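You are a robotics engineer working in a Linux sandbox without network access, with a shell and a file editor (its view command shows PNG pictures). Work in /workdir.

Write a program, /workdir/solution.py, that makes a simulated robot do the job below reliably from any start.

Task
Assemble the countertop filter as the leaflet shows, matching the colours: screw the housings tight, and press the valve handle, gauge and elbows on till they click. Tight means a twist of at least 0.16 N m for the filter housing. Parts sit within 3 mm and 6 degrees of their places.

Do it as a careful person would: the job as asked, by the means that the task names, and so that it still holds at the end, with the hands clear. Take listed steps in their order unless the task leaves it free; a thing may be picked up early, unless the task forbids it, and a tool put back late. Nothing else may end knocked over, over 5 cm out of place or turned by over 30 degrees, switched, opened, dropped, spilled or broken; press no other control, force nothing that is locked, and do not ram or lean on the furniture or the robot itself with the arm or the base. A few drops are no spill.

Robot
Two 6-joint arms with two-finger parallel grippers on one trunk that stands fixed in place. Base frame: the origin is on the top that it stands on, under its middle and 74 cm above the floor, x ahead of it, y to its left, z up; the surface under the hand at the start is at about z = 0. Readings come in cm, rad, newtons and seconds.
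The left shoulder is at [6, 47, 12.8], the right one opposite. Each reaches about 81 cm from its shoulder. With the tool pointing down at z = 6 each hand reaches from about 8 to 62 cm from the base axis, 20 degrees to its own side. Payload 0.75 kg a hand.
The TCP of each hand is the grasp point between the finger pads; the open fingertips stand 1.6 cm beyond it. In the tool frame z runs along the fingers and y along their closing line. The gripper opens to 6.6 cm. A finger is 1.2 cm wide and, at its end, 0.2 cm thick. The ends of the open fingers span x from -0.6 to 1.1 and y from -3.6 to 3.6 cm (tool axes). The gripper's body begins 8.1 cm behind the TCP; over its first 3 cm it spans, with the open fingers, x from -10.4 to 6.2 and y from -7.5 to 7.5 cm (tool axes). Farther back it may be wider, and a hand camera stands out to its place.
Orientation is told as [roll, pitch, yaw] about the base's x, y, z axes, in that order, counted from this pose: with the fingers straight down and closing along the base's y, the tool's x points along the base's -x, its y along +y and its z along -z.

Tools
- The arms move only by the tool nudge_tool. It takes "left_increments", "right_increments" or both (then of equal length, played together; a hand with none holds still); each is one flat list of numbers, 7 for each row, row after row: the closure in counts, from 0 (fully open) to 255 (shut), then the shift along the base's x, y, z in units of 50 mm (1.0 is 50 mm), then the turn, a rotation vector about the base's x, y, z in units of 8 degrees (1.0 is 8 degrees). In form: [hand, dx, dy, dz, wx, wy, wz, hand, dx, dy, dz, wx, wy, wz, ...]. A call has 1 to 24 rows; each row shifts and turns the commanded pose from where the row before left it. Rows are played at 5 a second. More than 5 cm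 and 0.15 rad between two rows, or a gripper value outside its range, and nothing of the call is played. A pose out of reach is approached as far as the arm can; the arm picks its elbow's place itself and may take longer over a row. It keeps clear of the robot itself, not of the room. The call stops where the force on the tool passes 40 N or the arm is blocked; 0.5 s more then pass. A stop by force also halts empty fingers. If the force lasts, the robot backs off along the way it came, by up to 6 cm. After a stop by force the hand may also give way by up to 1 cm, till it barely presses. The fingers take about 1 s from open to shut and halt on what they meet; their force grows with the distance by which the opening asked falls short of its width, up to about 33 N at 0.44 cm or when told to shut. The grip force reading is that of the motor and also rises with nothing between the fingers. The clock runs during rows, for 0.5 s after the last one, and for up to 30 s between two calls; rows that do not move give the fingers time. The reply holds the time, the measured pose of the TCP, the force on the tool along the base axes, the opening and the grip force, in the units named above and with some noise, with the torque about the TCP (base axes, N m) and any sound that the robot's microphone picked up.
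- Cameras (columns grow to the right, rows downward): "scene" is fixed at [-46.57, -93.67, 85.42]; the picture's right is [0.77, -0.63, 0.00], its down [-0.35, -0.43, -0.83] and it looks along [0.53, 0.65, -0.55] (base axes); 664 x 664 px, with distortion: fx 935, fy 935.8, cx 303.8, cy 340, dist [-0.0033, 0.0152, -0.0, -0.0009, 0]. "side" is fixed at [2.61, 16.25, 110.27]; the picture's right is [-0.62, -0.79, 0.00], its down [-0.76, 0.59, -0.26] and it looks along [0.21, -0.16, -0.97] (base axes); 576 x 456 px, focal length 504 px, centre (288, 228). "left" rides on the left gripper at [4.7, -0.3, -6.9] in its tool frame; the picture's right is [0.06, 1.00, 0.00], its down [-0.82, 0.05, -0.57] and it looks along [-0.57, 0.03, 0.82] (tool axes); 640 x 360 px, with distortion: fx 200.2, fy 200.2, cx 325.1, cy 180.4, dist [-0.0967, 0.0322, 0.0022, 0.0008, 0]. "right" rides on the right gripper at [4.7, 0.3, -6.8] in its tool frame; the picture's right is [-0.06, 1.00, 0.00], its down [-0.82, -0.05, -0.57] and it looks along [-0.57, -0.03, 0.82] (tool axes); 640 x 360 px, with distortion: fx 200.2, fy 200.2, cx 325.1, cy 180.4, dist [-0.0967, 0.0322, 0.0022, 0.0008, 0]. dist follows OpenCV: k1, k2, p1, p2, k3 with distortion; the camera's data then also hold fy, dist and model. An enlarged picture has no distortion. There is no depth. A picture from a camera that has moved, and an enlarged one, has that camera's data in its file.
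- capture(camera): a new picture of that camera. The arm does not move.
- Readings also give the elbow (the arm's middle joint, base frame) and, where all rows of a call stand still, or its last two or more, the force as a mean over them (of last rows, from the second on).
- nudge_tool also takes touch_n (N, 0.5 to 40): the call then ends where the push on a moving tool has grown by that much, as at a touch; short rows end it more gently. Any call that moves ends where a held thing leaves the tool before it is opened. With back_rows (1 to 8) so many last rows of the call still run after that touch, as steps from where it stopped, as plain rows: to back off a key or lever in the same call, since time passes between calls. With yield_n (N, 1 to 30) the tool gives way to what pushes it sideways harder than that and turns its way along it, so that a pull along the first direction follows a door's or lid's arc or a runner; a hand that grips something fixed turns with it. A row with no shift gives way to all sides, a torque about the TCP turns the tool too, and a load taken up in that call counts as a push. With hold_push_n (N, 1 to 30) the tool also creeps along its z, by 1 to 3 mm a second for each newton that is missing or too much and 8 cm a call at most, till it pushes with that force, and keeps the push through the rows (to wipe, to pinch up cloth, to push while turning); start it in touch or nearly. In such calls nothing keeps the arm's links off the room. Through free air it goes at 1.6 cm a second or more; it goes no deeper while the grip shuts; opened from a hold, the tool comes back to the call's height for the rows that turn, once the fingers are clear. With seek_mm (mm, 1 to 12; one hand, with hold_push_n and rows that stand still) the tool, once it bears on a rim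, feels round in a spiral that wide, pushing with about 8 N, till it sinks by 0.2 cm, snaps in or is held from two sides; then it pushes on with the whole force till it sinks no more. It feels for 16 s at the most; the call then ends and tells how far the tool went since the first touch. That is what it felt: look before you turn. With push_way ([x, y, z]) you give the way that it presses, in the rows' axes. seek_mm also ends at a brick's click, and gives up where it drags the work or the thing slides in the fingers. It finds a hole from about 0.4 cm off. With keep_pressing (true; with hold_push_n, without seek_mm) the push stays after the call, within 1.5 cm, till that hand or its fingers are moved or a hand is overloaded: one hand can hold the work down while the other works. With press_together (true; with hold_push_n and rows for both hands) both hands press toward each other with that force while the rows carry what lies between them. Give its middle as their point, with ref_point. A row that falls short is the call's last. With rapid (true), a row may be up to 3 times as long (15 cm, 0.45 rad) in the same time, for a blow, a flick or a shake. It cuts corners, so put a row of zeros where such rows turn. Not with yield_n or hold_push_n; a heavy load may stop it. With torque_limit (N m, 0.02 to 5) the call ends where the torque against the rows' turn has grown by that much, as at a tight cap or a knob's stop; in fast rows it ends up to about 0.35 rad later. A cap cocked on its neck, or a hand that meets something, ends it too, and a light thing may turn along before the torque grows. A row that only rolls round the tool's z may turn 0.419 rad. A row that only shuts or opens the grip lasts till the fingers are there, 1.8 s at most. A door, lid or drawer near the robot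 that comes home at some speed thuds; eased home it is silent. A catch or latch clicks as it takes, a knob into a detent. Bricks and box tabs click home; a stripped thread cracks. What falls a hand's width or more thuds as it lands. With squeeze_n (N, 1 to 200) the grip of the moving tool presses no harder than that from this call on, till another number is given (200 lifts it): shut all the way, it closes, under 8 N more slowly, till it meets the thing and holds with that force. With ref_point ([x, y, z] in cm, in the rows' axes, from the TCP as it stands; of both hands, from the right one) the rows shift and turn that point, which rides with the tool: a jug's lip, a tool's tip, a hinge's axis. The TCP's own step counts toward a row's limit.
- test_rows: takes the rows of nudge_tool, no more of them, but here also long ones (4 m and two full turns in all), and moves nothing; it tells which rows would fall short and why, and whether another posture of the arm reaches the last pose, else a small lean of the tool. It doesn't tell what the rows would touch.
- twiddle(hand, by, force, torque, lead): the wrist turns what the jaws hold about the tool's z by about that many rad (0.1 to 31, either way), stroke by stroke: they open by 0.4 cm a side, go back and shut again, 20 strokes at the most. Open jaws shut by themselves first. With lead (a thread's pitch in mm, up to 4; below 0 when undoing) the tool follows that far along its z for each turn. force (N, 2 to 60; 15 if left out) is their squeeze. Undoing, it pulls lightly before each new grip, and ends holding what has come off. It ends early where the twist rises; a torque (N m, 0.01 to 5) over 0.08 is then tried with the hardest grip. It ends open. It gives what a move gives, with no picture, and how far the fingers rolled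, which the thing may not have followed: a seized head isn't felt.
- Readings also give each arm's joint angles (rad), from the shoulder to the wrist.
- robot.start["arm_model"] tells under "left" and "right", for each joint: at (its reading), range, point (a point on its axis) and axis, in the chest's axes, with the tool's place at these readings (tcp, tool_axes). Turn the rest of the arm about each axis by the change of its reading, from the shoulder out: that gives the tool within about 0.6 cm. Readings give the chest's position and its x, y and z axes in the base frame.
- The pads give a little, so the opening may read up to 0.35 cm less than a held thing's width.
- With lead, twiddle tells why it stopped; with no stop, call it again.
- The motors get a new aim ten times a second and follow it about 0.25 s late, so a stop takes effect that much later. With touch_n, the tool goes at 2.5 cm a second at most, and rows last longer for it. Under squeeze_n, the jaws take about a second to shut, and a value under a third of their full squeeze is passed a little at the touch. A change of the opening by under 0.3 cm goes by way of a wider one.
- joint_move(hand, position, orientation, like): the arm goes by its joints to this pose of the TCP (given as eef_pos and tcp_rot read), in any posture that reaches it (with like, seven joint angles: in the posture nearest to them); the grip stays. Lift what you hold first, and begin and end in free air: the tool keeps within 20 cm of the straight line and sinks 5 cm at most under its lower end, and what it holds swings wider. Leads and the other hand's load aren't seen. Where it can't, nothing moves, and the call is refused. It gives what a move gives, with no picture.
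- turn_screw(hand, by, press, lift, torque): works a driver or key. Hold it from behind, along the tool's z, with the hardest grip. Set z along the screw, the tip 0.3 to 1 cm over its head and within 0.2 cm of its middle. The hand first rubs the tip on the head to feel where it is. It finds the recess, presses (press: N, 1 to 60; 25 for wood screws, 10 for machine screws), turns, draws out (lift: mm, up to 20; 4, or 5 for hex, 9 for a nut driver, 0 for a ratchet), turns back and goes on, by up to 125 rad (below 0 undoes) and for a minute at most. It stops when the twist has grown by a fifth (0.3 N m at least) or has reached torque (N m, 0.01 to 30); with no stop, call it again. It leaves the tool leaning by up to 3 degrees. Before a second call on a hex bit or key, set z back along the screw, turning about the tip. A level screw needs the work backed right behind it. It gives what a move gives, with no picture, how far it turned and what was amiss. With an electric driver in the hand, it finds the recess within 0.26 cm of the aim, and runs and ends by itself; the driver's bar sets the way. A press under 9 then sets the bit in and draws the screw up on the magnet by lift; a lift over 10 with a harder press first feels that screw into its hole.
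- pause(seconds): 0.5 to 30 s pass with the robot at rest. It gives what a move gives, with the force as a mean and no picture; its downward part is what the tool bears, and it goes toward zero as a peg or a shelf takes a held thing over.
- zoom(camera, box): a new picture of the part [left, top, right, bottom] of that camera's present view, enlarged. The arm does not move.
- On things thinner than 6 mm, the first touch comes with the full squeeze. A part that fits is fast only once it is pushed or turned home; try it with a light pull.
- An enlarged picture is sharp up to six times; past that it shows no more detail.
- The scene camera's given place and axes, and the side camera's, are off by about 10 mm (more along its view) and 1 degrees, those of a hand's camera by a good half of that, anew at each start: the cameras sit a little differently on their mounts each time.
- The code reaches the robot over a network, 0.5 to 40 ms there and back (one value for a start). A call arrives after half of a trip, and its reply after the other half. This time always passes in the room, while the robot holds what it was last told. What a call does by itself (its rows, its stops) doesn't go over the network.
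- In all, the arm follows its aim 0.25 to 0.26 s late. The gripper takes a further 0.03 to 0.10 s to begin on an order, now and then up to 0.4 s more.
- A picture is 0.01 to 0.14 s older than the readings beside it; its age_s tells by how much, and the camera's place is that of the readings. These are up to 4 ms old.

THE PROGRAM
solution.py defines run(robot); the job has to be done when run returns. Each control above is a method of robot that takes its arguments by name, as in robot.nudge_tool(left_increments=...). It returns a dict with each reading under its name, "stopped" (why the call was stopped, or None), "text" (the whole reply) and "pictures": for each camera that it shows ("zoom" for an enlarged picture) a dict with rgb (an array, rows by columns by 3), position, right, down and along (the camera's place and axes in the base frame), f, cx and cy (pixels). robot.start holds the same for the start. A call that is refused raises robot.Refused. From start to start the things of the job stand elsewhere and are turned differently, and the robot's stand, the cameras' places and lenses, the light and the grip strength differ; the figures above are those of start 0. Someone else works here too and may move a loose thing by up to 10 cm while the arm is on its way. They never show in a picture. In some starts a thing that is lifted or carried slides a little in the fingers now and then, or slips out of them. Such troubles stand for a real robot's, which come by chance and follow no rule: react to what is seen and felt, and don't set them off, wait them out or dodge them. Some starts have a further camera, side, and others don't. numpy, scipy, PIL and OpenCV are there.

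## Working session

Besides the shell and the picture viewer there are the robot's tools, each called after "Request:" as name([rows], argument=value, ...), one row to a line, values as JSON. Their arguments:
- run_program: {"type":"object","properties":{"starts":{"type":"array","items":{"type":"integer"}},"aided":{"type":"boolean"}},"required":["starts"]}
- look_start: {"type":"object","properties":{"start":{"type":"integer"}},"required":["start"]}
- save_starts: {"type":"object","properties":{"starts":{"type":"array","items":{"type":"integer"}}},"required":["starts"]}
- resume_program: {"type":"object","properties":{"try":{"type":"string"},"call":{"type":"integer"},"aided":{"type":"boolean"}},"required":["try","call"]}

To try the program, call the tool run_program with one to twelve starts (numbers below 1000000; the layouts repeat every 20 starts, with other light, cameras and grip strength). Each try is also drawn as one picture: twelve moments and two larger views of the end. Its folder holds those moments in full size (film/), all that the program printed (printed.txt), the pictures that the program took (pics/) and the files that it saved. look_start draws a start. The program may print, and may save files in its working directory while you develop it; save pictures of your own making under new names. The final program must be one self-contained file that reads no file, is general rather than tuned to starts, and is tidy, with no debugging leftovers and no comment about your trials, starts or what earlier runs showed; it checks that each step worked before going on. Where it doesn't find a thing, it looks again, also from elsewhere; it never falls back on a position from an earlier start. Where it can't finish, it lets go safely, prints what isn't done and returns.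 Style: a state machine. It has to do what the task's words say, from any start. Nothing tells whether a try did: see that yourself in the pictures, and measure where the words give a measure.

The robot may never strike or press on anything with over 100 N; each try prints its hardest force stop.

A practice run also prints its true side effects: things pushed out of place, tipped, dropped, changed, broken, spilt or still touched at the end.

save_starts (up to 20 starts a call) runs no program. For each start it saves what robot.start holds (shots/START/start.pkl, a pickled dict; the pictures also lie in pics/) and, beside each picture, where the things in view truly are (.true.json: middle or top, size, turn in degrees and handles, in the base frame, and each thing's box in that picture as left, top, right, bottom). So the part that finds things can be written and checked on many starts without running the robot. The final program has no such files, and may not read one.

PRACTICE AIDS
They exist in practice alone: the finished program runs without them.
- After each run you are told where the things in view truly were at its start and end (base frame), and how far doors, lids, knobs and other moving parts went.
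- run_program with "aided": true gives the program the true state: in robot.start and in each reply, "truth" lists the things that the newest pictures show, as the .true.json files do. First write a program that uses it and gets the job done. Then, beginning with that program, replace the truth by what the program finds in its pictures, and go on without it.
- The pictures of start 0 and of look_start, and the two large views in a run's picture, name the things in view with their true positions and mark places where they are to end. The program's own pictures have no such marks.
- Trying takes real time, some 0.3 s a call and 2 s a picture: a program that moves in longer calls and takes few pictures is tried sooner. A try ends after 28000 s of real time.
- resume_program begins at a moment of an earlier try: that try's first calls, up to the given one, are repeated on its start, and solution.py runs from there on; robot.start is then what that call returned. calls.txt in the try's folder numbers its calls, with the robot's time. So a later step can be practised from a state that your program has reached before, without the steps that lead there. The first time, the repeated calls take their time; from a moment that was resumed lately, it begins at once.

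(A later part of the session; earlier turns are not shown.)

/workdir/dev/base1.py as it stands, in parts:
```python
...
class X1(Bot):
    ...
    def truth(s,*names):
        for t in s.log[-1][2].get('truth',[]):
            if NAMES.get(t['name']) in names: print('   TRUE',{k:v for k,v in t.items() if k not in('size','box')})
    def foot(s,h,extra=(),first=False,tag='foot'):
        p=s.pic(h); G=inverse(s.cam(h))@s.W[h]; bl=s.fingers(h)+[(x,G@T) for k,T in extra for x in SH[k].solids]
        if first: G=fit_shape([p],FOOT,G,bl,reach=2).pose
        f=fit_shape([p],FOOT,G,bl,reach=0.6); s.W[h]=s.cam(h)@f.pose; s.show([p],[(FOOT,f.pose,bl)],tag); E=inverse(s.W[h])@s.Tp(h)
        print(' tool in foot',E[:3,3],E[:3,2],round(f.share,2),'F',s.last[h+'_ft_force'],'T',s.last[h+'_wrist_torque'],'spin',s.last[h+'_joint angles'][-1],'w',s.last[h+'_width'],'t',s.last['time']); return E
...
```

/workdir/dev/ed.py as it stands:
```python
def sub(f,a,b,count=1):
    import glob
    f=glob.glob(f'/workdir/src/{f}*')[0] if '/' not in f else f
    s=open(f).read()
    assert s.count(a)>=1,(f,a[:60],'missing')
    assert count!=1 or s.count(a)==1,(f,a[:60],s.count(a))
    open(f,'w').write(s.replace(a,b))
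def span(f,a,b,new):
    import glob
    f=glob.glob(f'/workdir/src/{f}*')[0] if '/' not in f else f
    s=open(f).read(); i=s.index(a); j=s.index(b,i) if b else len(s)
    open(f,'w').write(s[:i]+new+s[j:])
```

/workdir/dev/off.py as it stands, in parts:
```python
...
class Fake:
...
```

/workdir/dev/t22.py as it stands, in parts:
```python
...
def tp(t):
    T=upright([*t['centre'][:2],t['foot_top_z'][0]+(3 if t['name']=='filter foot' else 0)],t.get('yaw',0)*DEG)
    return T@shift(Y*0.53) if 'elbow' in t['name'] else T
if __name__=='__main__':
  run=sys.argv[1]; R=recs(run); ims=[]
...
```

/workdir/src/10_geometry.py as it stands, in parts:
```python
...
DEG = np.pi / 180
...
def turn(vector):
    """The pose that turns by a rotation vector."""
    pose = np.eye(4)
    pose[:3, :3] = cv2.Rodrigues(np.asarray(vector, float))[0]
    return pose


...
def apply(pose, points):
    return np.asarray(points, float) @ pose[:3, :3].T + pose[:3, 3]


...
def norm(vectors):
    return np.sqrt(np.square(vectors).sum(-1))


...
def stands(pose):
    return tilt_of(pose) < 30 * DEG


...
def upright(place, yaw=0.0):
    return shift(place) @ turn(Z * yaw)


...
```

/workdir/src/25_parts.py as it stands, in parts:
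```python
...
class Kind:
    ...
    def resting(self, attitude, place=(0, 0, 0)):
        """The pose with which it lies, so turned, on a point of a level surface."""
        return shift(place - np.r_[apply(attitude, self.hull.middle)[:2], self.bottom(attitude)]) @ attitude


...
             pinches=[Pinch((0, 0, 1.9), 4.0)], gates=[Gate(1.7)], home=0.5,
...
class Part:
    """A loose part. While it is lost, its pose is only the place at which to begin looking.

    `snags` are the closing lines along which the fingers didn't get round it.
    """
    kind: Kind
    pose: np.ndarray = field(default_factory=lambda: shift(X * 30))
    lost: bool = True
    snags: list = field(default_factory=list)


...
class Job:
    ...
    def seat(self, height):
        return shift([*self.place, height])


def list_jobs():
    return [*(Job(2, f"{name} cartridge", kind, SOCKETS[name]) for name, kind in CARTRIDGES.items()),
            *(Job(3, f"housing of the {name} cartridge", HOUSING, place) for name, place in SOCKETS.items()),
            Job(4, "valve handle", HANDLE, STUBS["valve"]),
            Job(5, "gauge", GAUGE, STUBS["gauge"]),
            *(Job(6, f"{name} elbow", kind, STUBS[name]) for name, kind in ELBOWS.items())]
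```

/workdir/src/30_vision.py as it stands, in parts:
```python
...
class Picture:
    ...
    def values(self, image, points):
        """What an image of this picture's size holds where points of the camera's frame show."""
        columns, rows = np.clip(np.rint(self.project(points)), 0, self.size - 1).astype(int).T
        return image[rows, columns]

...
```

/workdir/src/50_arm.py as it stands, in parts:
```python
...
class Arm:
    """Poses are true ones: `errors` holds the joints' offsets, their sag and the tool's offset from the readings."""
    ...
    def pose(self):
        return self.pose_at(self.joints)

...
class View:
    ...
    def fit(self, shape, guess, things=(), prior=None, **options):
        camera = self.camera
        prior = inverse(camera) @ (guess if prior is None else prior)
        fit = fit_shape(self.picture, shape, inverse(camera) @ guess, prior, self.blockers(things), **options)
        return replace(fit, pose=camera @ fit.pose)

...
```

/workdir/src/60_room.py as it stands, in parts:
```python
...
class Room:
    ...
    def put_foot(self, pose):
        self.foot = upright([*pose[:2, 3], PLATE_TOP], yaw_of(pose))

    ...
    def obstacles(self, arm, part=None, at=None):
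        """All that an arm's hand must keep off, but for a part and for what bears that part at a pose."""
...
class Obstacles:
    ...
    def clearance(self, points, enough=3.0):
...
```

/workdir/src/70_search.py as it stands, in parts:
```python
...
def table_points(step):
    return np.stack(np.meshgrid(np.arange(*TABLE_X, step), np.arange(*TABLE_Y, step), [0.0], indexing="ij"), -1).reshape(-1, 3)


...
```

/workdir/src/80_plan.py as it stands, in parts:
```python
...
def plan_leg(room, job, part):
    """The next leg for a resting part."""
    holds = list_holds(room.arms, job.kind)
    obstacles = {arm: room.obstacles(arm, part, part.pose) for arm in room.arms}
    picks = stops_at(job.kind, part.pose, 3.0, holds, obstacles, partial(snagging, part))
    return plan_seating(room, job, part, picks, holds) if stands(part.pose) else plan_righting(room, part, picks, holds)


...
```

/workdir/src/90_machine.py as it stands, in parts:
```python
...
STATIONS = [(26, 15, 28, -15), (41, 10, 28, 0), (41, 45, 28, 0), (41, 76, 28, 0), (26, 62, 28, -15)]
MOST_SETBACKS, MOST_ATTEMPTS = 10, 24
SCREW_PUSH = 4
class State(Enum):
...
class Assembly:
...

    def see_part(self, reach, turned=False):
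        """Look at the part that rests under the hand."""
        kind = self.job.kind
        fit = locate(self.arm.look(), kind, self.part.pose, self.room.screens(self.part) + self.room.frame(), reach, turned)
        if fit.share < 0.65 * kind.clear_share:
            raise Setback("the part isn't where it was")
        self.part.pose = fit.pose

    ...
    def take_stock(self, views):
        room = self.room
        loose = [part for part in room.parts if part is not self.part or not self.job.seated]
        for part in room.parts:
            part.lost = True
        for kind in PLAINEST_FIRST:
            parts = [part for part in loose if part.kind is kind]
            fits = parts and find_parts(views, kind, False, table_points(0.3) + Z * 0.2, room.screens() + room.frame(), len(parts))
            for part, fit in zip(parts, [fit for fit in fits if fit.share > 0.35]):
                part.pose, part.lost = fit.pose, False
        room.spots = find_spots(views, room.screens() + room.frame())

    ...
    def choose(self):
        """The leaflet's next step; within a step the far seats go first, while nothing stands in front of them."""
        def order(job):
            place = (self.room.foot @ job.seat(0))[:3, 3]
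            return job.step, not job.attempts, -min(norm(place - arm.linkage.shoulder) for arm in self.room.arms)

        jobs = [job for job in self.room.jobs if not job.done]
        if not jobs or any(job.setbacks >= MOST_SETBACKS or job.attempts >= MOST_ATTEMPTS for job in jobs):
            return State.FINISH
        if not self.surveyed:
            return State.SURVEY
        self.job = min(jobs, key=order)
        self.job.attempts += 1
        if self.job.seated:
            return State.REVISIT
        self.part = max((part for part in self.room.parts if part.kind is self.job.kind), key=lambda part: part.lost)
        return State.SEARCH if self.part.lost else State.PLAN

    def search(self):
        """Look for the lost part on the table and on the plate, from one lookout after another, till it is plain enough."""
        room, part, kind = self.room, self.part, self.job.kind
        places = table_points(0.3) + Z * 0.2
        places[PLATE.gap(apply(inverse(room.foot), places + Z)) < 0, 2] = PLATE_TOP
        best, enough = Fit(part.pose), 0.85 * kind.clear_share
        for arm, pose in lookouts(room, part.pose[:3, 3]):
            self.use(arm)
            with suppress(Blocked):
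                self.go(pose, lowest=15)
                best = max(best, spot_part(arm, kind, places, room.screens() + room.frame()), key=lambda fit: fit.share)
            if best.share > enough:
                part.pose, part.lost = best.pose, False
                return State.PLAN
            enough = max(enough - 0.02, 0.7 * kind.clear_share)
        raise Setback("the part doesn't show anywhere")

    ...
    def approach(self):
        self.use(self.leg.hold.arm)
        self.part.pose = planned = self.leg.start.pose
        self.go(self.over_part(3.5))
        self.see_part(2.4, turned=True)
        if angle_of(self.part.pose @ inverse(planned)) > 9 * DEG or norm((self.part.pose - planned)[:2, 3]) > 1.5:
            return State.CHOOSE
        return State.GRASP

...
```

```bash
cd /workdir/dev && python3 - <<'E'
from ed import *
sub('90','part.pose, part.lost = fit.pose, False\n        room.spots','part.pose, part.lost = fit.pose, fit.share < 0.58\n        room.spots')
sub('90','''        self.part = max((part for part in self.room.parts if part.kind is self.job.kind), key=lambda part: part.lost)
        return State.SEARCH if self.part.lost else State.PLAN''','''        for self.part in self.room.parts:
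            if self.part.lost and (self.part.kind is self.job.kind or not self.part.sought):
                return State.SEARCH
        return State.PLAN''')
sub('90','''        room, part, kind = self.room, self.part, self.job.kind
        places =''','''        room, part, kind = self.room, self.part, self.part.kind
        part.sought = True
        places =''')
sub('90','''                part.pose, part.lost = best.pose, False
                return State.PLAN''','''                part.pose, part.lost = best.pose, False
                return State.CHOOSE''')
sub('90','MOST_ATTEMPTS = 10, 24','MOST_ATTEMPTS = 10, 40')
sub('25','''    lost: bool = True
''','''    lost: bool = True
    sought: bool = False
''')
sub('90','''    def see_part(self, reach, turned=False):''','''    def see_part(self, reach, turned=False, strict=False):''')
sub('90','''        if fit.share < 0.65 * kind.clear_share:''','''        if fit.share < (0.9 if strict else 0.65) * kind.clear_share:''')
sub('90','self.see_part(2.4, turned=True)','self.see_part(2.4, turned=True, strict=not self.job.setbacks)')
E
cat > t34.py <<'E'
from t22 import *
def room_of(n):
    rb=Fake(n); room=Room([Arm(rb,h) for h in('left','right')],list_jobs()); T=truth(n); T=list(T.values()) if isinstance(T,dict) else T
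    room.put_foot([tp(t) for t in T if t['name']=='filter foot'][0]); L=[t for t in T if 'leaflet' in t['name']][0]['centre']; room.leaflet=upright([L[0]-9.4,L[1],0])
    room.parts=[Part(NAMES[t['name']],tp(t),False) for t in T if t['name'] in NAMES]
    P=table_points(2.0); ok=(P[:,0]>4)&(P[:,0]<58)&(abs(P[:,1]+2)<56)
    for t in T:
        if 'tray' in t['name']: d=(abs(P[:,:2]-t['centre'][:2])-[13.5,11.5]).max(1); ok&=(d>3.3)|((d<-4)&('beige' in t['name']))
    room.spots=P[ok]; return room
def say(leg):
    h=leg.start and leg.hold
    return h and f"{h.arm.side[0]}{np.degrees(np.arctan2(-h.tool[2,0],-h.tool[2,2])):.0f}{'w' if h.pinch.effort else ''}{'' if leg.to_seat else '>' if stands(leg.end.pose) else '_'}:{leg.effort:.0f}"
if __name__=='__main__':
  for n in map(int,sys.argv[1:]):
    room=room_of(n); out=[]; t0=time.time()
    for job in sorted(room.jobs,key=lambda job:(job.step,-min(norm((room.foot@job.seat(0))[:3,3]-a.linkage.shoulder) for a in room.arms))):
        C=[p for p in room.parts if p.kind is job.kind]
        if not C: out.append('-'); job.done=True; continue
        leg,part=min(((plan_leg(room,job,p),p) for p in C),key=lambda x:x[0].effort); out.append(say(leg)); job.done=True; room.parts.remove(part)
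    print(n,*out,f'{time.time()-t0:.0f}s',flush=True)
E
cat > t35.py <<'E'
from t34 import *
rng=np.random.default_rng(int(sys.argv[1]))
for n in map(int,sys.argv[1:]):
    room=room_of(n); out=[]
    for job in room.jobs:
        C=[p for p in room.parts if p.kind is job.kind]
        if C and job.name[0] in 'svgr' or C and 'housing of the sed' in job.name:
            p=C[0]; k=p.kind; tb=k.tumbles[rng.integers(len(k.tumbles))]; s=f'{job.name[:3]}{norm(tb)/DEG:.0f}'
            for _ in range(50):
                p.pose=k.resting(turn(Z*rng.uniform(0,7))@turn(tb)@turn(Z*rng.uniform(0,7)*(k is GAUGE)),[*(p.pose[:2,3]+rng.normal(0,2,2)),0])
                if room.obstacles(room.arms[0],p).clearance(apply(p.pose,k.shape.points))>0: break
            t0=time.time(); at=p.pose[:2,3].round()
            for _ in range(3):
                leg=plan_leg(room,job,p); s+=f' {say(leg)}'
                if leg.effort==np.inf: s+=str(at); break
                p.pose=leg.end.pose
                if stands(p.pose): break
            out.append(s+f' {time.time()-t0:.0f}s;')
        job.done=True
        if C: room.parts.remove(C[0])
    print(n,*out,flush=True)
E
(python3 t34.py 0 1 2 3 4 5 6 7 8 9 & python3 t34.py 10 11 12 13 14 15 16 17 18 19; wait) | sort -n; (python3 t35.py 0 1 2 3 4 5 & python3 t35.py 10 11 12 13 14 15; wait)
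```

```text
0 l17:3 l10:1 l5:0 r-5:1 r0:0 r0:1 r5w:7 l-10:1 l-17:3 l-10:3 37s
1 l-10:1 l24:4 r24:4 r-10:2 r0:0 r0:1 r5w:4 l0>:5 l-10:2 l0>:6 36s
2 l17:3 l10:1 l5:0 r10:2 r0:0 r0:1 r-5w:7 r5>:5 l5:6 l-10:3 39s
3 r10:1 l5:0 l0>:4 r10:1 r-24:5 r0:1 r-10>:9 l0>:5 l-10:2 l0>:5 28s
4 l17:2 l0>:4 l0>:4 r-10:1 r0:0 r0:1 r5w:4 l0>:5 l-10:2 l0>:6 31s
5 r17:2 l10:1 l10:1 r-10:1 r0:0 r-10:1 r-17>:9 l-17:2 l-10:2 l5:5 39s
6 l10:1 r24:3 l0>:4 r-10:1 r0:0 r0:1 r5w:4 l0>:5 l-10:2 l0>:6 36s
7 l17:2 l5:0 l0:0 r10:1 r5:1 r0:1 r-5w:7 l-5:1 l-10:2 l-5:3 43s
8 l5:0 l17:3 r10:1 r-24:4 r5:1 r0:1 r0w:5 l0>:12 l24w:7 l0>:6 31s
9 l24:3 l24:4 l0>:4 r-10:1 r0:0 r0:1 r5w:4 l10:2 l10:3 l17:4 31s
10 l10:1 l24:4 l0>:4 r-24:4 r5:1 r0:1 r-17w:5 l-24:4 l-10:2 l-10>:8 29s
11 l5:0 l17:3 l0>:4 r-17:3 r5:1 r-5:1 r5w:4 l0>:5 l-10:2 l0>:7 31s
12 l10:1 l0>:4 l0>:4 l17:2 r-5:1 r0:1 r5w:5 l0>:5 l-10:2 r24w:7 24s
13 l5:0 l17:3 l0>:4 r-17:3 r5:1 r0:1 r10w:5 r-5:1 l-5:2 l5>:6 31s
14 l-5:1 l24:4 l0>:4 r-17:2 r0:0 r0:1 r5w:4 r0:3 l0:4 l0>:6 27s
15 l0:0 r10:1 l0>:4 r0:0 r0:0 r0:1 r5w:4 l5:1 l-10:2 l0>:6 52s
16 l24:3 l10:1 l5:0 r-17:2 r-5:1 r0:1 r5w:4 l0>:5 l0>:6 r10:3 31s
17 l5:0 l17:3 l0>:4 r-17:3 r5:1 r0:1 r5w:4 r0:3 l-10:3 r-10:3 32s
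18 l5:0 l17:3 l0>:4 l10:1 r5:1 r0:1 r5w:4 r0>:5 l-10:2 l0>:5 24s
19 l0:0 l-17:2 l24:4 r-5:1 r0:0 r0:1 r10w:6 l-5:1 l-10:2 l5>:7 54s
0 sed90 l-52>:12 7s; hou90 r38>:11 6s; val180 r-135w_:37 r-45w>:16 1s; gau55 l24>:5 3s; red90 l-52w>:14 1s;
10 sed90 l-52>:12 4s; hou180 r-142_:32 r38>:11 10s; val180 None[ 16. -37.] 0s; gau180 l-142_:32 l38>:13 5s; red90 l-90w_:22 l-52w>:14 1s;
1 sed90 l-90_:20 l-52>:11 9s; hou90 r-52>:11 4s; val180 None[ 18. -17.] 0s; gau55 l24>:4 2s; red90 l45w>:15 1s;
11 sed90 r-52>:12 6s; hou90 r90_:19 r45>:13 3s; val180 r-135w_:37 r-45w>:16 1s; gau180 l-142_:32 l38>:13 4s; red90 l45w>:17 1s;
2 sed90 l90_:19 l45>:13 3s; hou90 r38>:11 4s; val90 r-45w>:16 1s; gau180 r-142_:32 r38>:13 5s; red90 l-90w_:23 l-52w>:14 1s;
12 sed90 r-52>:13 6s; hou90 l-52>:11 8s; val180 r-135w_:38 r45w>:16 1s; gau55 l24>:4 3s; red90 l45w>:15 1s;
3 sed90 l-52>:12 5s; hou180 l-142_:31 l38>:11 9s; val180 r-135w_:38 r45w>:16 1s; gau55 l-38>:5 1s; red90 r-45w>:15 2s;
13 sed90 l-52>:12 5s; hou90 r-52>:12 6s; val90 r-52w_:35 r-45w>:16 1s; gau55 r-24>:5 5s; red90 l102w_:24 l45w>:15 2s;
4 sed90 r-52>:11 12s; hou90 r-90_:20 r-52>:11 11s; val180 r-135w_:38 r-45w>:16 1s; gau90 l90_:20 l45>:13 2s; red90 l-52w>:14 2s;
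14 sed90 l-52>:12 6s; hou90 r90_:19 l-52>:11 13s; val90 r-45w>:16 1s; gau90 r-52>:13 3s; red90 l-52w>:14 1s;
5 sed90 r-52>:11 5s; hou180 r-142_:32 r38>:11 5s; val180 r-135w_:40 r45w>:16 1s; gau90 l-45>:13 1s; red90 l45w>:15 2s;
15 sed90 l-90_:20 l-52>:11 14s; hou90 None[ 39. -50.] 0s; val180 None[ 17. -37.] 0s; gau55 l24>:5 1s; red90 l45w>:15 1s;
```

```bash
cd /workdir; ls; ls dev; wc -l src/*; cat dev/build.sh; cat dev/ed.py
```

```text
__pycache__
dev
pics
runs
shots
solution.py
src
start0
v
__pycache__
a1.py
base0.py
base1.py
br.sh
build.sh
c1.py
cfit.pkl
e_drop.py
e_fric.py
e_log.py
e_survey.py
e_x.py
ed.py
g1.py
g2.py
g3.py
g4.py
g5.py
g6.py
geo.py
hfit.pkl
lib.py
mont.py
mv.py
off.py
ov.py
p1.py
pr.sh
sl.py
t1.py
t10.py
t11.py
t12.py
t13.py
t14.py
t15.py
t2.py
t20.py
t21.py
t22.py
t23.py
t24.py
t25.py
t26.py
t27.py
t3.py
t30.py
t31.py
t32.py
t33.py
t34.py
t35.py
t4.py
t5.py
t6.py
t7.py
t8.py
t9.py
tab.py
   13 src/00_head.py
  103 src/10_geometry.py
  237 src/20_shapes.py
  142 src/25_parts.py
  164 src/30_vision.py
   47 src/40_kinematics.py
  239 src/50_arm.py
  119 src/60_room.py
  249 src/70_search.py
  213 src/80_plan.py
  477 src/90_machine.py
 2003 total
#!/bin/sh
# usage: build.sh [epilogue files]
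cd /workdir && cat src/*.py "$@" > solution.py && python3 -m py_compile solution.py
def sub(f,a,b,count=1):
    import glob
    f=glob.glob(f'/workdir/src/{f}*')[0] if '/' not in f else f
    s=open(f).read()
    assert s.count(a)>=1,(f,a[:60],'missing')
    assert count!=1 or s.count(a)==1,(f,a[:60],s.count(a))
    open(f,'w').write(s.replace(a,b))
def span(f,a,b,new):
    import glob
    f=glob.glob(f'/workdir/src/{f}*')[0] if '/' not in f else f
    s=open(f).read(); i=s.index(a); j=s.index(b,i) if b else len(s)
    open(f,'w').write(s[:i]+new+s[j:])
```

```bash
cd /workdir; cat src/00_head* src/10_geometry* src/20_shapes* src/25_parts*
```

```text
"""Assemble the countertop filter."""
import itertools
from contextlib import suppress
from dataclasses import dataclass, field, replace
from enum import Enum, auto
from functools import cached_property, lru_cache, partial

import cv2
import numpy as np
from scipy.optimize import least_squares
from scipy.spatial import ConvexHull
from scipy.spatial.transform import Rotation


# ---------------------------------------------------------------------------
# Geometry. Lengths are in cm, angles in rad, poses are 4 x 4 matrices.
# ---------------------------------------------------------------------------

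DEG = np.pi / 180
X, Y, Z = np.eye(3)


def turn(vector):
    """The pose that turns by a rotation vector."""
    pose = np.eye(4)
    pose[:3, :3] = cv2.Rodrigues(np.asarray(vector, float))[0]
    return pose


def shift(vector):
    pose = np.eye(4)
    pose[:3, 3] = vector
    return pose


def turn_about(point, vector):
    return shift(point) @ turn(vector) @ shift(-np.asarray(point))


def inverse(pose):
    result = np.eye(4)
    result[:3, :3] = pose[:3, :3].T
    result[:3, 3] = -pose[:3, 3] @ pose[:3, :3]
    return result


def apply(pose, points):
    return np.asarray(points, float) @ pose[:3, :3].T + pose[:3, 3]


def rotation_vector(pose):
    return Rotation.from_matrix(pose[:3, :3]).as_rotvec()


def angle_of(pose):
    return norm(rotation_vector(pose))


def norm(vectors):
    return np.sqrt(np.square(vectors).sum(-1))


def unit(vectors):
    return vectors / (norm(vectors)[..., None] + 1e-12)


def wrap(angle, period=2 * np.pi):
    return (angle + period / 2) % period - period / 2


def swing(start, end):
    """The shortest rotation vector from one unit vector to another."""
    axis = np.cross(start, end)
    return unit(axis) * np.arctan2(norm(axis), start @ end)


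def tilt_of(pose):
    return np.arccos(np.clip(pose[2, 2], -1, 1))


def stands(pose):
    return tilt_of(pose) < 30 * DEG


def yaw_of(pose):
    """The turn about the vertical that is left when the pose's tilt is taken out."""
    return np.arctan2(pose[1, 0] - pose[0, 1], pose[0, 0] + pose[1, 1])


def upright(place, yaw=0.0):
    return shift(place) @ turn(Z * yaw)


def level(pose):
    return upright(pose[:3, 3], yaw_of(pose))


def blend(start, end, share):
    """A pose on the straight way from one pose to another."""
    return (shift(share * (end[:3, 3] - start[:3, 3]))
            @ turn_about(start[:3, 3], share * rotation_vector(end @ inverse(start))) @ start)


def circle(radius, z=0.0, centre=(0, 0), start=0.0, end=360.0, count=49):
    angles = np.linspace(start, end, count) * DEG
    return np.c_[centre[0] + radius * np.cos(angles), centre[1] + radius * np.sin(angles), np.full(count, z)]


def lathe(profile, centre=(0, 0), count=49):
    """The points of a round body, from its (radius, z) pairs."""
    return np.vstack([circle(radius, z, centre, count=count)[1:] for radius, z in profile])


def box(xs, ys, zs):
    return np.array(list(itertools.product(xs, ys, zs)), float)


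# ---------------------------------------------------------------------------
# What the things look like
# ---------------------------------------------------------------------------

@dataclass(frozen=True)
class Paint:
    """A colour and the step in log(R), log(G), log(B) that marks its border.

    `bounds` takes log(R/G), log(B/G) and log(G), and gives values that are all above zero for this colour.
    """
    bounds: object
    lead: tuple = None
    step: float = 0.15
    leeway: float = 0.12

    def covers(self, logs, strict=False):
        green = logs[..., 1]
        margin = np.minimum.reduce(self.bounds(logs[..., 0] - green, logs[..., 2] - green, green))
        return margin > (0 if strict else -self.leeway)

    def contrast(self, inside, outside):
        change = inside - outside
        return (norm(change) if self.lead is None else change @ np.float32(self.lead)) / self.step


RED = Paint(lambda r, b, g: [r - 0.42, r + b - 0.27], (1, -1.5, 0.5), 0.2)
BLUE = Paint(lambda r, b, g: [b - 0.16, b - r - 0.3], (-0.5, -0.5, 1), 0.2)
PALE_SKY = Paint(lambda r, b, g: [b, b - r - 0.05], (-0.6, 0, 1), 0.06, 0.08)
ORANGE = Paint(lambda r, b, g: [r - 0.42, -b - 0.3, 0.27 - abs(r + b)], (1, -1, 0), 0.12)
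YELLOW = Paint(lambda r, b, g: [-b - r - 0.42, r], (-0.5, 1.5, -1), 0.2)
BRASS = replace(YELLOW, step=0.12, leeway=0.15)
GREENER = Paint(lambda r, b, g: [-r - b - 0.16], (-1, 1, 0), 0.06, 0)
SCALE = Paint(lambda r, b, g: [np.hypot(r - 0.06, b + 0.1) - 0.3], (0, 0, -1), 0.2)
BLACK = Paint(lambda r, b, g: [(4.25 - g) / 6, 0.15 - abs(r - 0.05), 0.17 - abs(b + 0.05)], (0, -1, 0), 0.22, 0.06)
WHITE = Paint(lambda r, b, g: [(g - 4.4) / 8, 0.11 - abs(r - 0.07), 0.12 - abs(b + 0.08)], None, 0.17, 0.04)
CREAM = Paint(WHITE.bounds, (1, 0, 0), 0.08, 0.06)
GREY = Paint(lambda r, b, g: [(g - 4.0) / 8, 0.1 - abs(r), 0.11 - abs(b + 0.04)], (-1, 0, 1), 0.15, 0.05)
GLASS = Paint(lambda r, b, g: [g], None, 0.04)
DARKER = Paint(lambda r, b, g: [g], (0, -1, 0))
SHADE = Paint(lambda r, b, g: [g], None, 0.1)
METAL = Paint(lambda r, b, g: [0.25 - r], None, 0.2)


class Solid:
    """A convex body. Its outline depends on where it is seen from."""

    def __init__(self, points, paint=None, weight=1.0):
        self.points, self.paint, self.weight = np.asarray(points, float), paint, weight

    @cached_property
    def planes(self):
        """The faces, without those that are nearly parallel to a larger one."""
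        hull = ConvexHull(self.points)
        corners = self.points[hull.simplices]
        areas = norm(np.cross(corners[:, 1] - corners[:, 0], corners[:, 2] - corners[:, 0]))
        kept = np.empty((0, 4))
        for plane in hull.equations[np.argsort(-areas)]:
            if (kept[:, :3] @ plane[:3] < 0.97).all():
                kept = np.vstack([kept, plane])
        return kept

    @cached_property
    def middle(self):
        return (self.points.min(0) + self.points.max(0)) / 2

    @cached_property
    def radius(self):
        return norm(self.points - self.middle).max()

    def outline(self, pose):
        """Starts and ends of the border's pieces, with the paint on their left in the picture."""
        seen = apply(pose, self.points)
        points, seen = self.points[seen[:, 2] > 0.5], seen[seen[:, 2] > 0.5]
        if len(points) < 3:
            return points[:0], points[:0]
        order = cv2.convexHull(np.float32(1000 * seen[:, :2] / seen[:, 2:]), clockwise=True, returnPoints=False).ravel()
        return points[order], points[np.roll(order, -1)]

    def hides(self, pose, seen, margin, reach=1.0):
        """Which of the lines of sight, followed to `reach` times their length, pass through the body."""
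        normals = self.planes[:, :3] @ pose[:3, :3].T
        room = margin - self.planes[:, 3] + normals @ pose[:3, 3]
        rate = seen @ normals.T
        crossing = room / np.where(abs(rate) < 1e-9, 1e-9, rate)
        enter = np.where(rate < 0, crossing, 0).max(1)
        leave = np.where(rate >= 0, crossing, reach).min(1)
        return np.maximum(enter, 0) < np.minimum(leave, reach)

    def gap(self, points):
        """A lower bound of the points' distances from the body, below zero inside it."""
        return (points @ self.planes[:, :3].T + self.planes[:, 3]).max(-1)


class Patch:
    """A flat, painted area, given by its border, anticlockwise as seen from the side that it faces."""

    def __init__(self, points, paint, weight=1.0):
        self.points, self.paint, self.weight = np.asarray(points, float), paint, weight
        self.facing = unit(np.cross(self.points[:-1], self.points[1:]).sum(0))

    def outline(self, pose):
        count = len(self.points) - 1 if unit(inverse(pose)[:3, 3] - self.points.mean(0)) @ self.facing > 0.15 else 0
        return self.points[:count], self.points[1:count + 1]


def band(inner, outer, z, start=0, end=360):
    """The border of a piece of a flat ring."""
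    points = np.vstack([circle(outer, z, start=start, end=end), circle(inner, z, start=end, end=start)])
    return np.vstack([points, points[:1]])


class Bore:
    """A round hole along z through which the background shows."""

    def __init__(self, radius, bottom, top, paint, weight=1.0):
        self.rim, self.ends, self.paint, self.weight = circle(radius)[::-1], (bottom, top), paint, weight

    def outline(self, pose):
        starts, ends = self.rim[:-1].copy(), self.rim[1:].copy()
        wall_shows = ((inverse(pose)[:3, 3] - starts) * starts).sum(1) < 0
        starts[:, 2] = ends[:, 2] = np.where(wall_shows, *self.ends)
        return starts, ends


@dataclass
class Shape:
    solids: list
    borders: list

    @cached_property
    def points(self):
        return np.vstack([solid.points for solid in self.solids])


PLATE_TOP = 3.0
SOCKETS = {"sediment": (-8.8, 2.8), "carbon": (0.0, 2.8), "ceramic": (8.8, 2.8)}
STUBS = {"red": (-12.2, -4.2), "valve": (-4.4, -4.2), "gauge": (4.4, -4.2), "blue": (12.2, -4.2)}


def foot_shape():
    """Its origin is the middle of the plate's top; x runs from IN to OUT, y from the stubs to the sockets."""
    corners = [(x * 13.37, y * 5.17) for x in (-1, 1) for y in (-1, 1)]
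    plate = Solid(np.vstack([lathe([(1.63, -2.35), (1.63, -0.15), (1.48, 0)], at, 25) for at in corners]), GREY, 0.4)
    rings = [Patch(circle(3.3, 0, SOCKETS[name], count=97), paint)
             for name, paint in (("sediment", CREAM), ("carbon", DARKER), ("ceramic", ORANGE))]
    discs = [Solid(lathe([(1.1, 0), (1.1, 0.44), (1.04, 0.5)], STUBS[name]), paint)
             for name, paint in (("red", RED), ("valve", YELLOW), ("blue", BLUE))]
    discs.append(Solid(lathe([(1.1, 0), (1.1, 0.44), (1.04, 0.5)], STUBS["gauge"]), DARKER, 0.3))
    pins = [Solid(lathe([(radius, 0.5), (radius, top - 0.1), (radius - 0.1, top)], STUBS[name], 25), YELLOW, 0.5)
            for name, radius, top in (("red", 0.4, 1.8), ("gauge", 0.55, 1.7), ("blue", 0.4, 1.8))]
    blade = Solid(box((-0.5, 0.5), (-0.2, 0.2), (0.5, 1.5)) + [*STUBS["valve"], 0])
    necks = [Solid(lathe([(2.33, 0), (2.33, 1.2)], at), METAL, 0.6) for at in SOCKETS.values()]
    mouths = [Patch(circle(1.95, 1.2, at), SHADE, 0.4) for at in SOCKETS.values()]
    spigots = [Solid(lathe([(0.65, 0), (0.65, 2.4)], at, 25)) for at in SOCKETS.values()]
    return Shape([*discs, *pins, blade, *necks, *spigots], [plate, *rings, *discs, *pins, *necks, *mouths])


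def leaflet_shape():
    """Its origin is the middle of the lower edge; it leans back toward +x."""
    sheet = [(0, 21, 0), (0, -21, 0), (13.9, -21, 26.3), (13.9, 21, 26.3), (0, 21, 0)]
    return Shape([Solid([*sheet, (19.3, -21, 0), (19.3, 21, 0)])], [Patch(sheet, WHITE)])


def cartridge_shape(paint):
    solids = [Solid(lathe([(radius, bottom), (radius, top)]), paint, weight)
              for radius, bottom, top, weight in ((1.8, 0, 0.5, 1.5), (1.74, 0.5, 7.7, 0.6), (1.8, 7.7, 8.2, 1))]
    return Shape(solids, [*solids, Patch(circle(1.8, 8.2), SHADE, 0.5), Patch(circle(0.9, 8.2), SHADE, 0.5)])


def housing_shape():
    collar = Solid(lathe([(2.87, 0), (2.87, 1.6)]), PALE_SKY)
    tube = Solid(lathe([(2.7, 1.6), (2.7, 9.05)]), GLASS, 0.5)
    body = Solid(lathe([(2.87, 0), (2.87, 1.6), (2.7, 9.3)], count=25), GLASS)
    return Shape([body], [collar, Bore(2.39, 0, 1.6, PALE_SKY), tube, Patch(circle(2.42, 9.0), GLASS, 0.2)])


def housing_sketch():
    return Shape([], [Patch(band(2.38, 2.88, 1.6), PALE_SKY), Solid(lathe([(2.7, 0), (2.7, 9.1)]), GLASS, 0.2)])


def handle_shape():
    body = Solid(np.vstack([box((-x, x), (-y, y), [z]) for z, cut in ((0, 0.08), (0.08, 0), (1.52, 0), (1.6, 0.08))
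                            for x, y in ((0.54, 0.6 - cut), (2.12 - cut, 0.345 - cut), (2.2 - cut, 0.265 - cut))]), YELLOW)
    slot = Patch([(x * 0.6, y * 0.3, 0) for x, y in ((-1, -1), (-1, 1), (1, 1), (1, -1), (-1, -1))], DARKER)
    return Shape([body], [body, slot])


def gauge_shape():
    head, stem = Solid(lathe([(2.0, 1.4), (2.0, 2.72)]), METAL, 0.3), Solid(lathe([(1.1, 0), (1.1, 1.4)], count=25), BRASS)
    scale = [Patch(band(1.36, 1.64, 2.72, *span), paint) for span, paint in (((-40, 220), SCALE), ((-40, 5), RED), ((5, 50), YELLOW))]
    underside = [Patch(circle(radius, z)[::-1], paint, 0.6) for radius, z, paint in ((2.0, 1.4, SHADE), (1.08, 0, BRASS), (0.66, 0, DARKER))]
    return Shape([head, stem], [head, stem, *scale, Patch(circle(0.19, 2.72), DARKER), *underside])


def gauge_sketch():
    return Shape([], [Patch(circle(1.95, 2.75), WHITE, 0.5), Patch(circle(1.75, 2.72, start=60, end=210), GREENER, 2)])


def elbow_shape(paint):
    """Its spout points along -y. Its glossy sides mirror the table, so they may look far from their paint."""
    dome = [(0.39 + 0.46 * np.cos(angle), 2.64 + 0.46 * np.sin(angle)) for angle in np.linspace(0, np.pi / 2, 6)]
    sideways = shift(Z * 2.22) @ turn(X * np.pi / 2)
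    barrel = Solid(lathe([(0.85, 0), *dome], count=33), replace(paint, step=0.13, leeway=0.5))
    spout = Solid(apply(sideways, lathe([(0.72, 0), (0.72, 1.9)], count=33)), replace(paint, step=0.15, leeway=0.3))
    collet = Solid(apply(sideways, lathe([(0.62, 1.95), (0.62, 2.2)], count=13)))
    return Shape([barrel, spout, collet], [barrel, spout])


@lru_cache(maxsize=64)
def finger_shape(width):
    """Both fingers in the tool's frame; their borders are those of the last 3 cm."""
    def section(side, z, xs, ys):
        return box(xs, [side * (width / 2 + 0.06 + y) for y in ys], [z])

    tips, roots = [], []
    for side in (-1, 1):
        middle = section(side, -1.4, (-1.67, 1.41), (0.41, 1.62))
        tips.append(Solid(np.vstack([section(side, 1.6, (-0.38, 0.78), (0, 0.35)), middle]), BLACK))
        roots.append(Solid(np.vstack([middle, section(side, -3.4, (-2.6, 2.1), (0.6, 2.7)),
                                      section(side, -5.3, (-3.2, 3.1), (0.7, 3.1)), section(side, -7.7, (-2.3, 2.3), (0.7, 3.1))])))
    return Shape(tips + roots, tips)


@lru_cache(maxsize=64)
def hand_points(width):
    """Points all over the fingers, the gripper's body, its cameras and the wrist, in the tool's frame."""
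    def spread(low, high):
        return np.linspace(low, high, int(np.ceil((high - low) / 1.9)) + 1)

    points = [np.linspace(near, far, 4) for solid in finger_shape(width).solids
              for near, far in zip(solid.points, solid.points[4:])]
    points += [(one + other) / 2 for start in (0, 1) for one, other in zip(points[start::4], points[start + 2::4])]
    for extents in (((-2.2, 2.2), (-7.5, 7.5), (-9.6, -7.7)), ((4.3, 6.4), (-1.9, 1.9), (-8.5, -6.6)),
                    ((-10.4, -2.9), (-2.8, 2.8), (-14.2, -10.5)), ((-2.8, 2.8), (-3.7, 3.7), (-22, -14.5))):
        points.append(box(*(spread(*extent) for extent in extents)))
    return np.unique(np.vstack(points).round(2), axis=0)


# ---------------------------------------------------------------------------
# The parts and the steps of the leaflet
# ---------------------------------------------------------------------------

@dataclass(frozen=True)
class Pinch:
    """Where the pads can meet a part. Without a closing line, any line across the part's axis will do."""
    point: tuple
    width: float
    line: tuple = None
    effort: float = 0.0

    @property
    def opening(self):
        return min(self.width + 2, FULL_WIDTH)


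@dataclass(frozen=True)
class Gate:
    """A height over the plate at which a part's underside must be within `play` of its seat's axis."""
    height: float
    play: float = 0.06


@dataclass(eq=False)
class Kind:
    """`marks` gives a point for each telling paint, and `period` the turn after which the part is the same again.

    `home` is the height of its underside over the plate when it sits, and `tumbles` are the turns that lead
    to the other ways in which it can lie. A `sketch` stands in for borders too fine to be seen from afar.
    """
    shape: Shape
    marks: dict
    pinches: list
    period: float
    gates: list
    home: float
    tumbles: list
    clear_share: float = 0.75
    sketch: Shape = None

    @property
    def snaps(self):
        """Whether it is pressed onto one of the foot's stubs."""
        return self.home > 0

    @cached_property
    def hull(self):
        return Solid(self.shape.points)

    @cached_property
    def screens(self):
        """The bodies that hide what is behind it."""
        return [solid for solid in self.shape.solids if solid.paint is not GLASS] or self.shape.borders[:1]

    @cached_property
    def silhouette(self):
        return Shape(self.shape.solids, [border for border in self.shape.borders if isinstance(border, Solid)])

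    def from_afar(self, pose):
        return (self.sketch or self.shape) if stands(pose) else self.silhouette

    def top(self, pose):
        return apply(pose, self.shape.points)[:, 2].max()

    def bottom(self, pose):
        return apply(pose, self.shape.points)[:, 2].min()

    def resting(self, attitude, place=(0, 0, 0)):
        """The pose with which it lies, so turned, on a point of a level surface."""
        return shift(place - np.r_[apply(attitude, self.hull.middle)[:2], self.bottom(attitude)]) @ attitude


def cartridge(paint):
    return Kind(cartridge_shape(paint), marks={paint: (0, 0, 5.0)}, pinches=[Pinch((0, 0, 6.1), 3.5)], period=0,
                gates=[Gate(2.4, 0.08)], home=0, tumbles=[X * np.pi / 2])


def elbow(paint):
    return Kind(elbow_shape(paint), marks={paint: (0, 0, 2.0)}, period=2 * np.pi,
                pinches=[Pinch((0, 0, 1.6), 1.7, (1, 0, 0)), Pinch((0, -0.68, 2.05), 3.05, (0, 1, 0), 1.0)],
                gates=[Gate(1.8)], home=0.5, tumbles=[Y * np.pi / 2, -Y * np.pi / 2])


HOUSING = Kind(housing_shape(), marks={PALE_SKY: (0, 2.7, 1.4)}, pinches=[Pinch((0, 0, 7.0), 5.4)], period=0,
               gates=[Gate(8.2, 0.3), Gate(1.2)], home=0, tumbles=[X * np.pi / 2, X * np.pi],
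               clear_share=0.6, sketch=housing_sketch())
HANDLE = Kind(handle_shape(), marks={YELLOW: (0, 0, 0.8)}, period=np.pi,
              pinches=[Pinch((0, 0, 0.85), 1.2, (0, 1, 0)), Pinch((0, 0, 0.85), 4.4, (1, 0, 0), 1.5)],
              gates=[Gate(1.5)], home=0.5, tumbles=[X * np.pi / 2, X * np.pi])
GAUGE = Kind(gauge_shape(), marks={WHITE: (0, 0, 2.7), YELLOW: (0.85, 0, 0.2)}, period=2 * np.pi,
             pinches=[Pinch((0, 0, 1.9), 4.0)], gates=[Gate(1.7)], home=0.5,
             tumbles=[X * np.pi / 2, X * 55 * DEG, X * np.pi], clear_share=0.65, sketch=gauge_sketch())
CARTRIDGES = {"sediment": cartridge(WHITE), "carbon": cartridge(BLACK), "ceramic": cartridge(ORANGE)}
ELBOWS = {"red": elbow(RED), "blue": elbow(BLUE)}
PLAINEST_FIRST = [CARTRIDGES["ceramic"], *ELBOWS.values(), HANDLE, CARTRIDGES["carbon"], HOUSING, CARTRIDGES["sediment"], GAUGE]
FOOT, LEAFLET = foot_shape(), leaflet_shape()
PLATE = FOOT.borders[0]
THREAD_LENGTH, THREAD_TURN = 0.9, 6 * np.pi


@dataclass(eq=False)
class Part:
    """A loose part. While it is lost, its pose is only the place at which to begin looking.

    `snags` are the closing lines along which the fingers didn't get round it.
    """
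    kind: Kind
    pose: np.ndarray = field(default_factory=lambda: shift(X * 30))
    lost: bool = True
    sought: bool = False
    snags: list = field(default_factory=list)


@dataclass(eq=False)
class Job:
    """A seat on the foot. Its part is first seated, then fast (clicked or screwed tight), and done once checked."""
    step: int
    name: str
    kind: Kind
    place: tuple
    seated: bool = False
    fast: bool = False
    done: bool = False
    turned: float = 0.0
    twist: float = 0.0
    attempts: int = 0
    doubts: int = 0
    setbacks: int = 0

    def seat(self, height):
        return shift([*self.place, height])


def list_jobs():
    return [*(Job(2, f"{name} cartridge", kind, SOCKETS[name]) for name, kind in CARTRIDGES.items()),
            *(Job(3, f"housing of the {name} cartridge", HOUSING, place) for name, place in SOCKETS.items()),
            Job(4, "valve handle", HANDLE, STUBS["valve"]),
            Job(5, "gauge", GAUGE, STUBS["gauge"]),
            *(Job(6, f"{name} elbow", kind, STUBS[name]) for name, kind in ELBOWS.items())]
```

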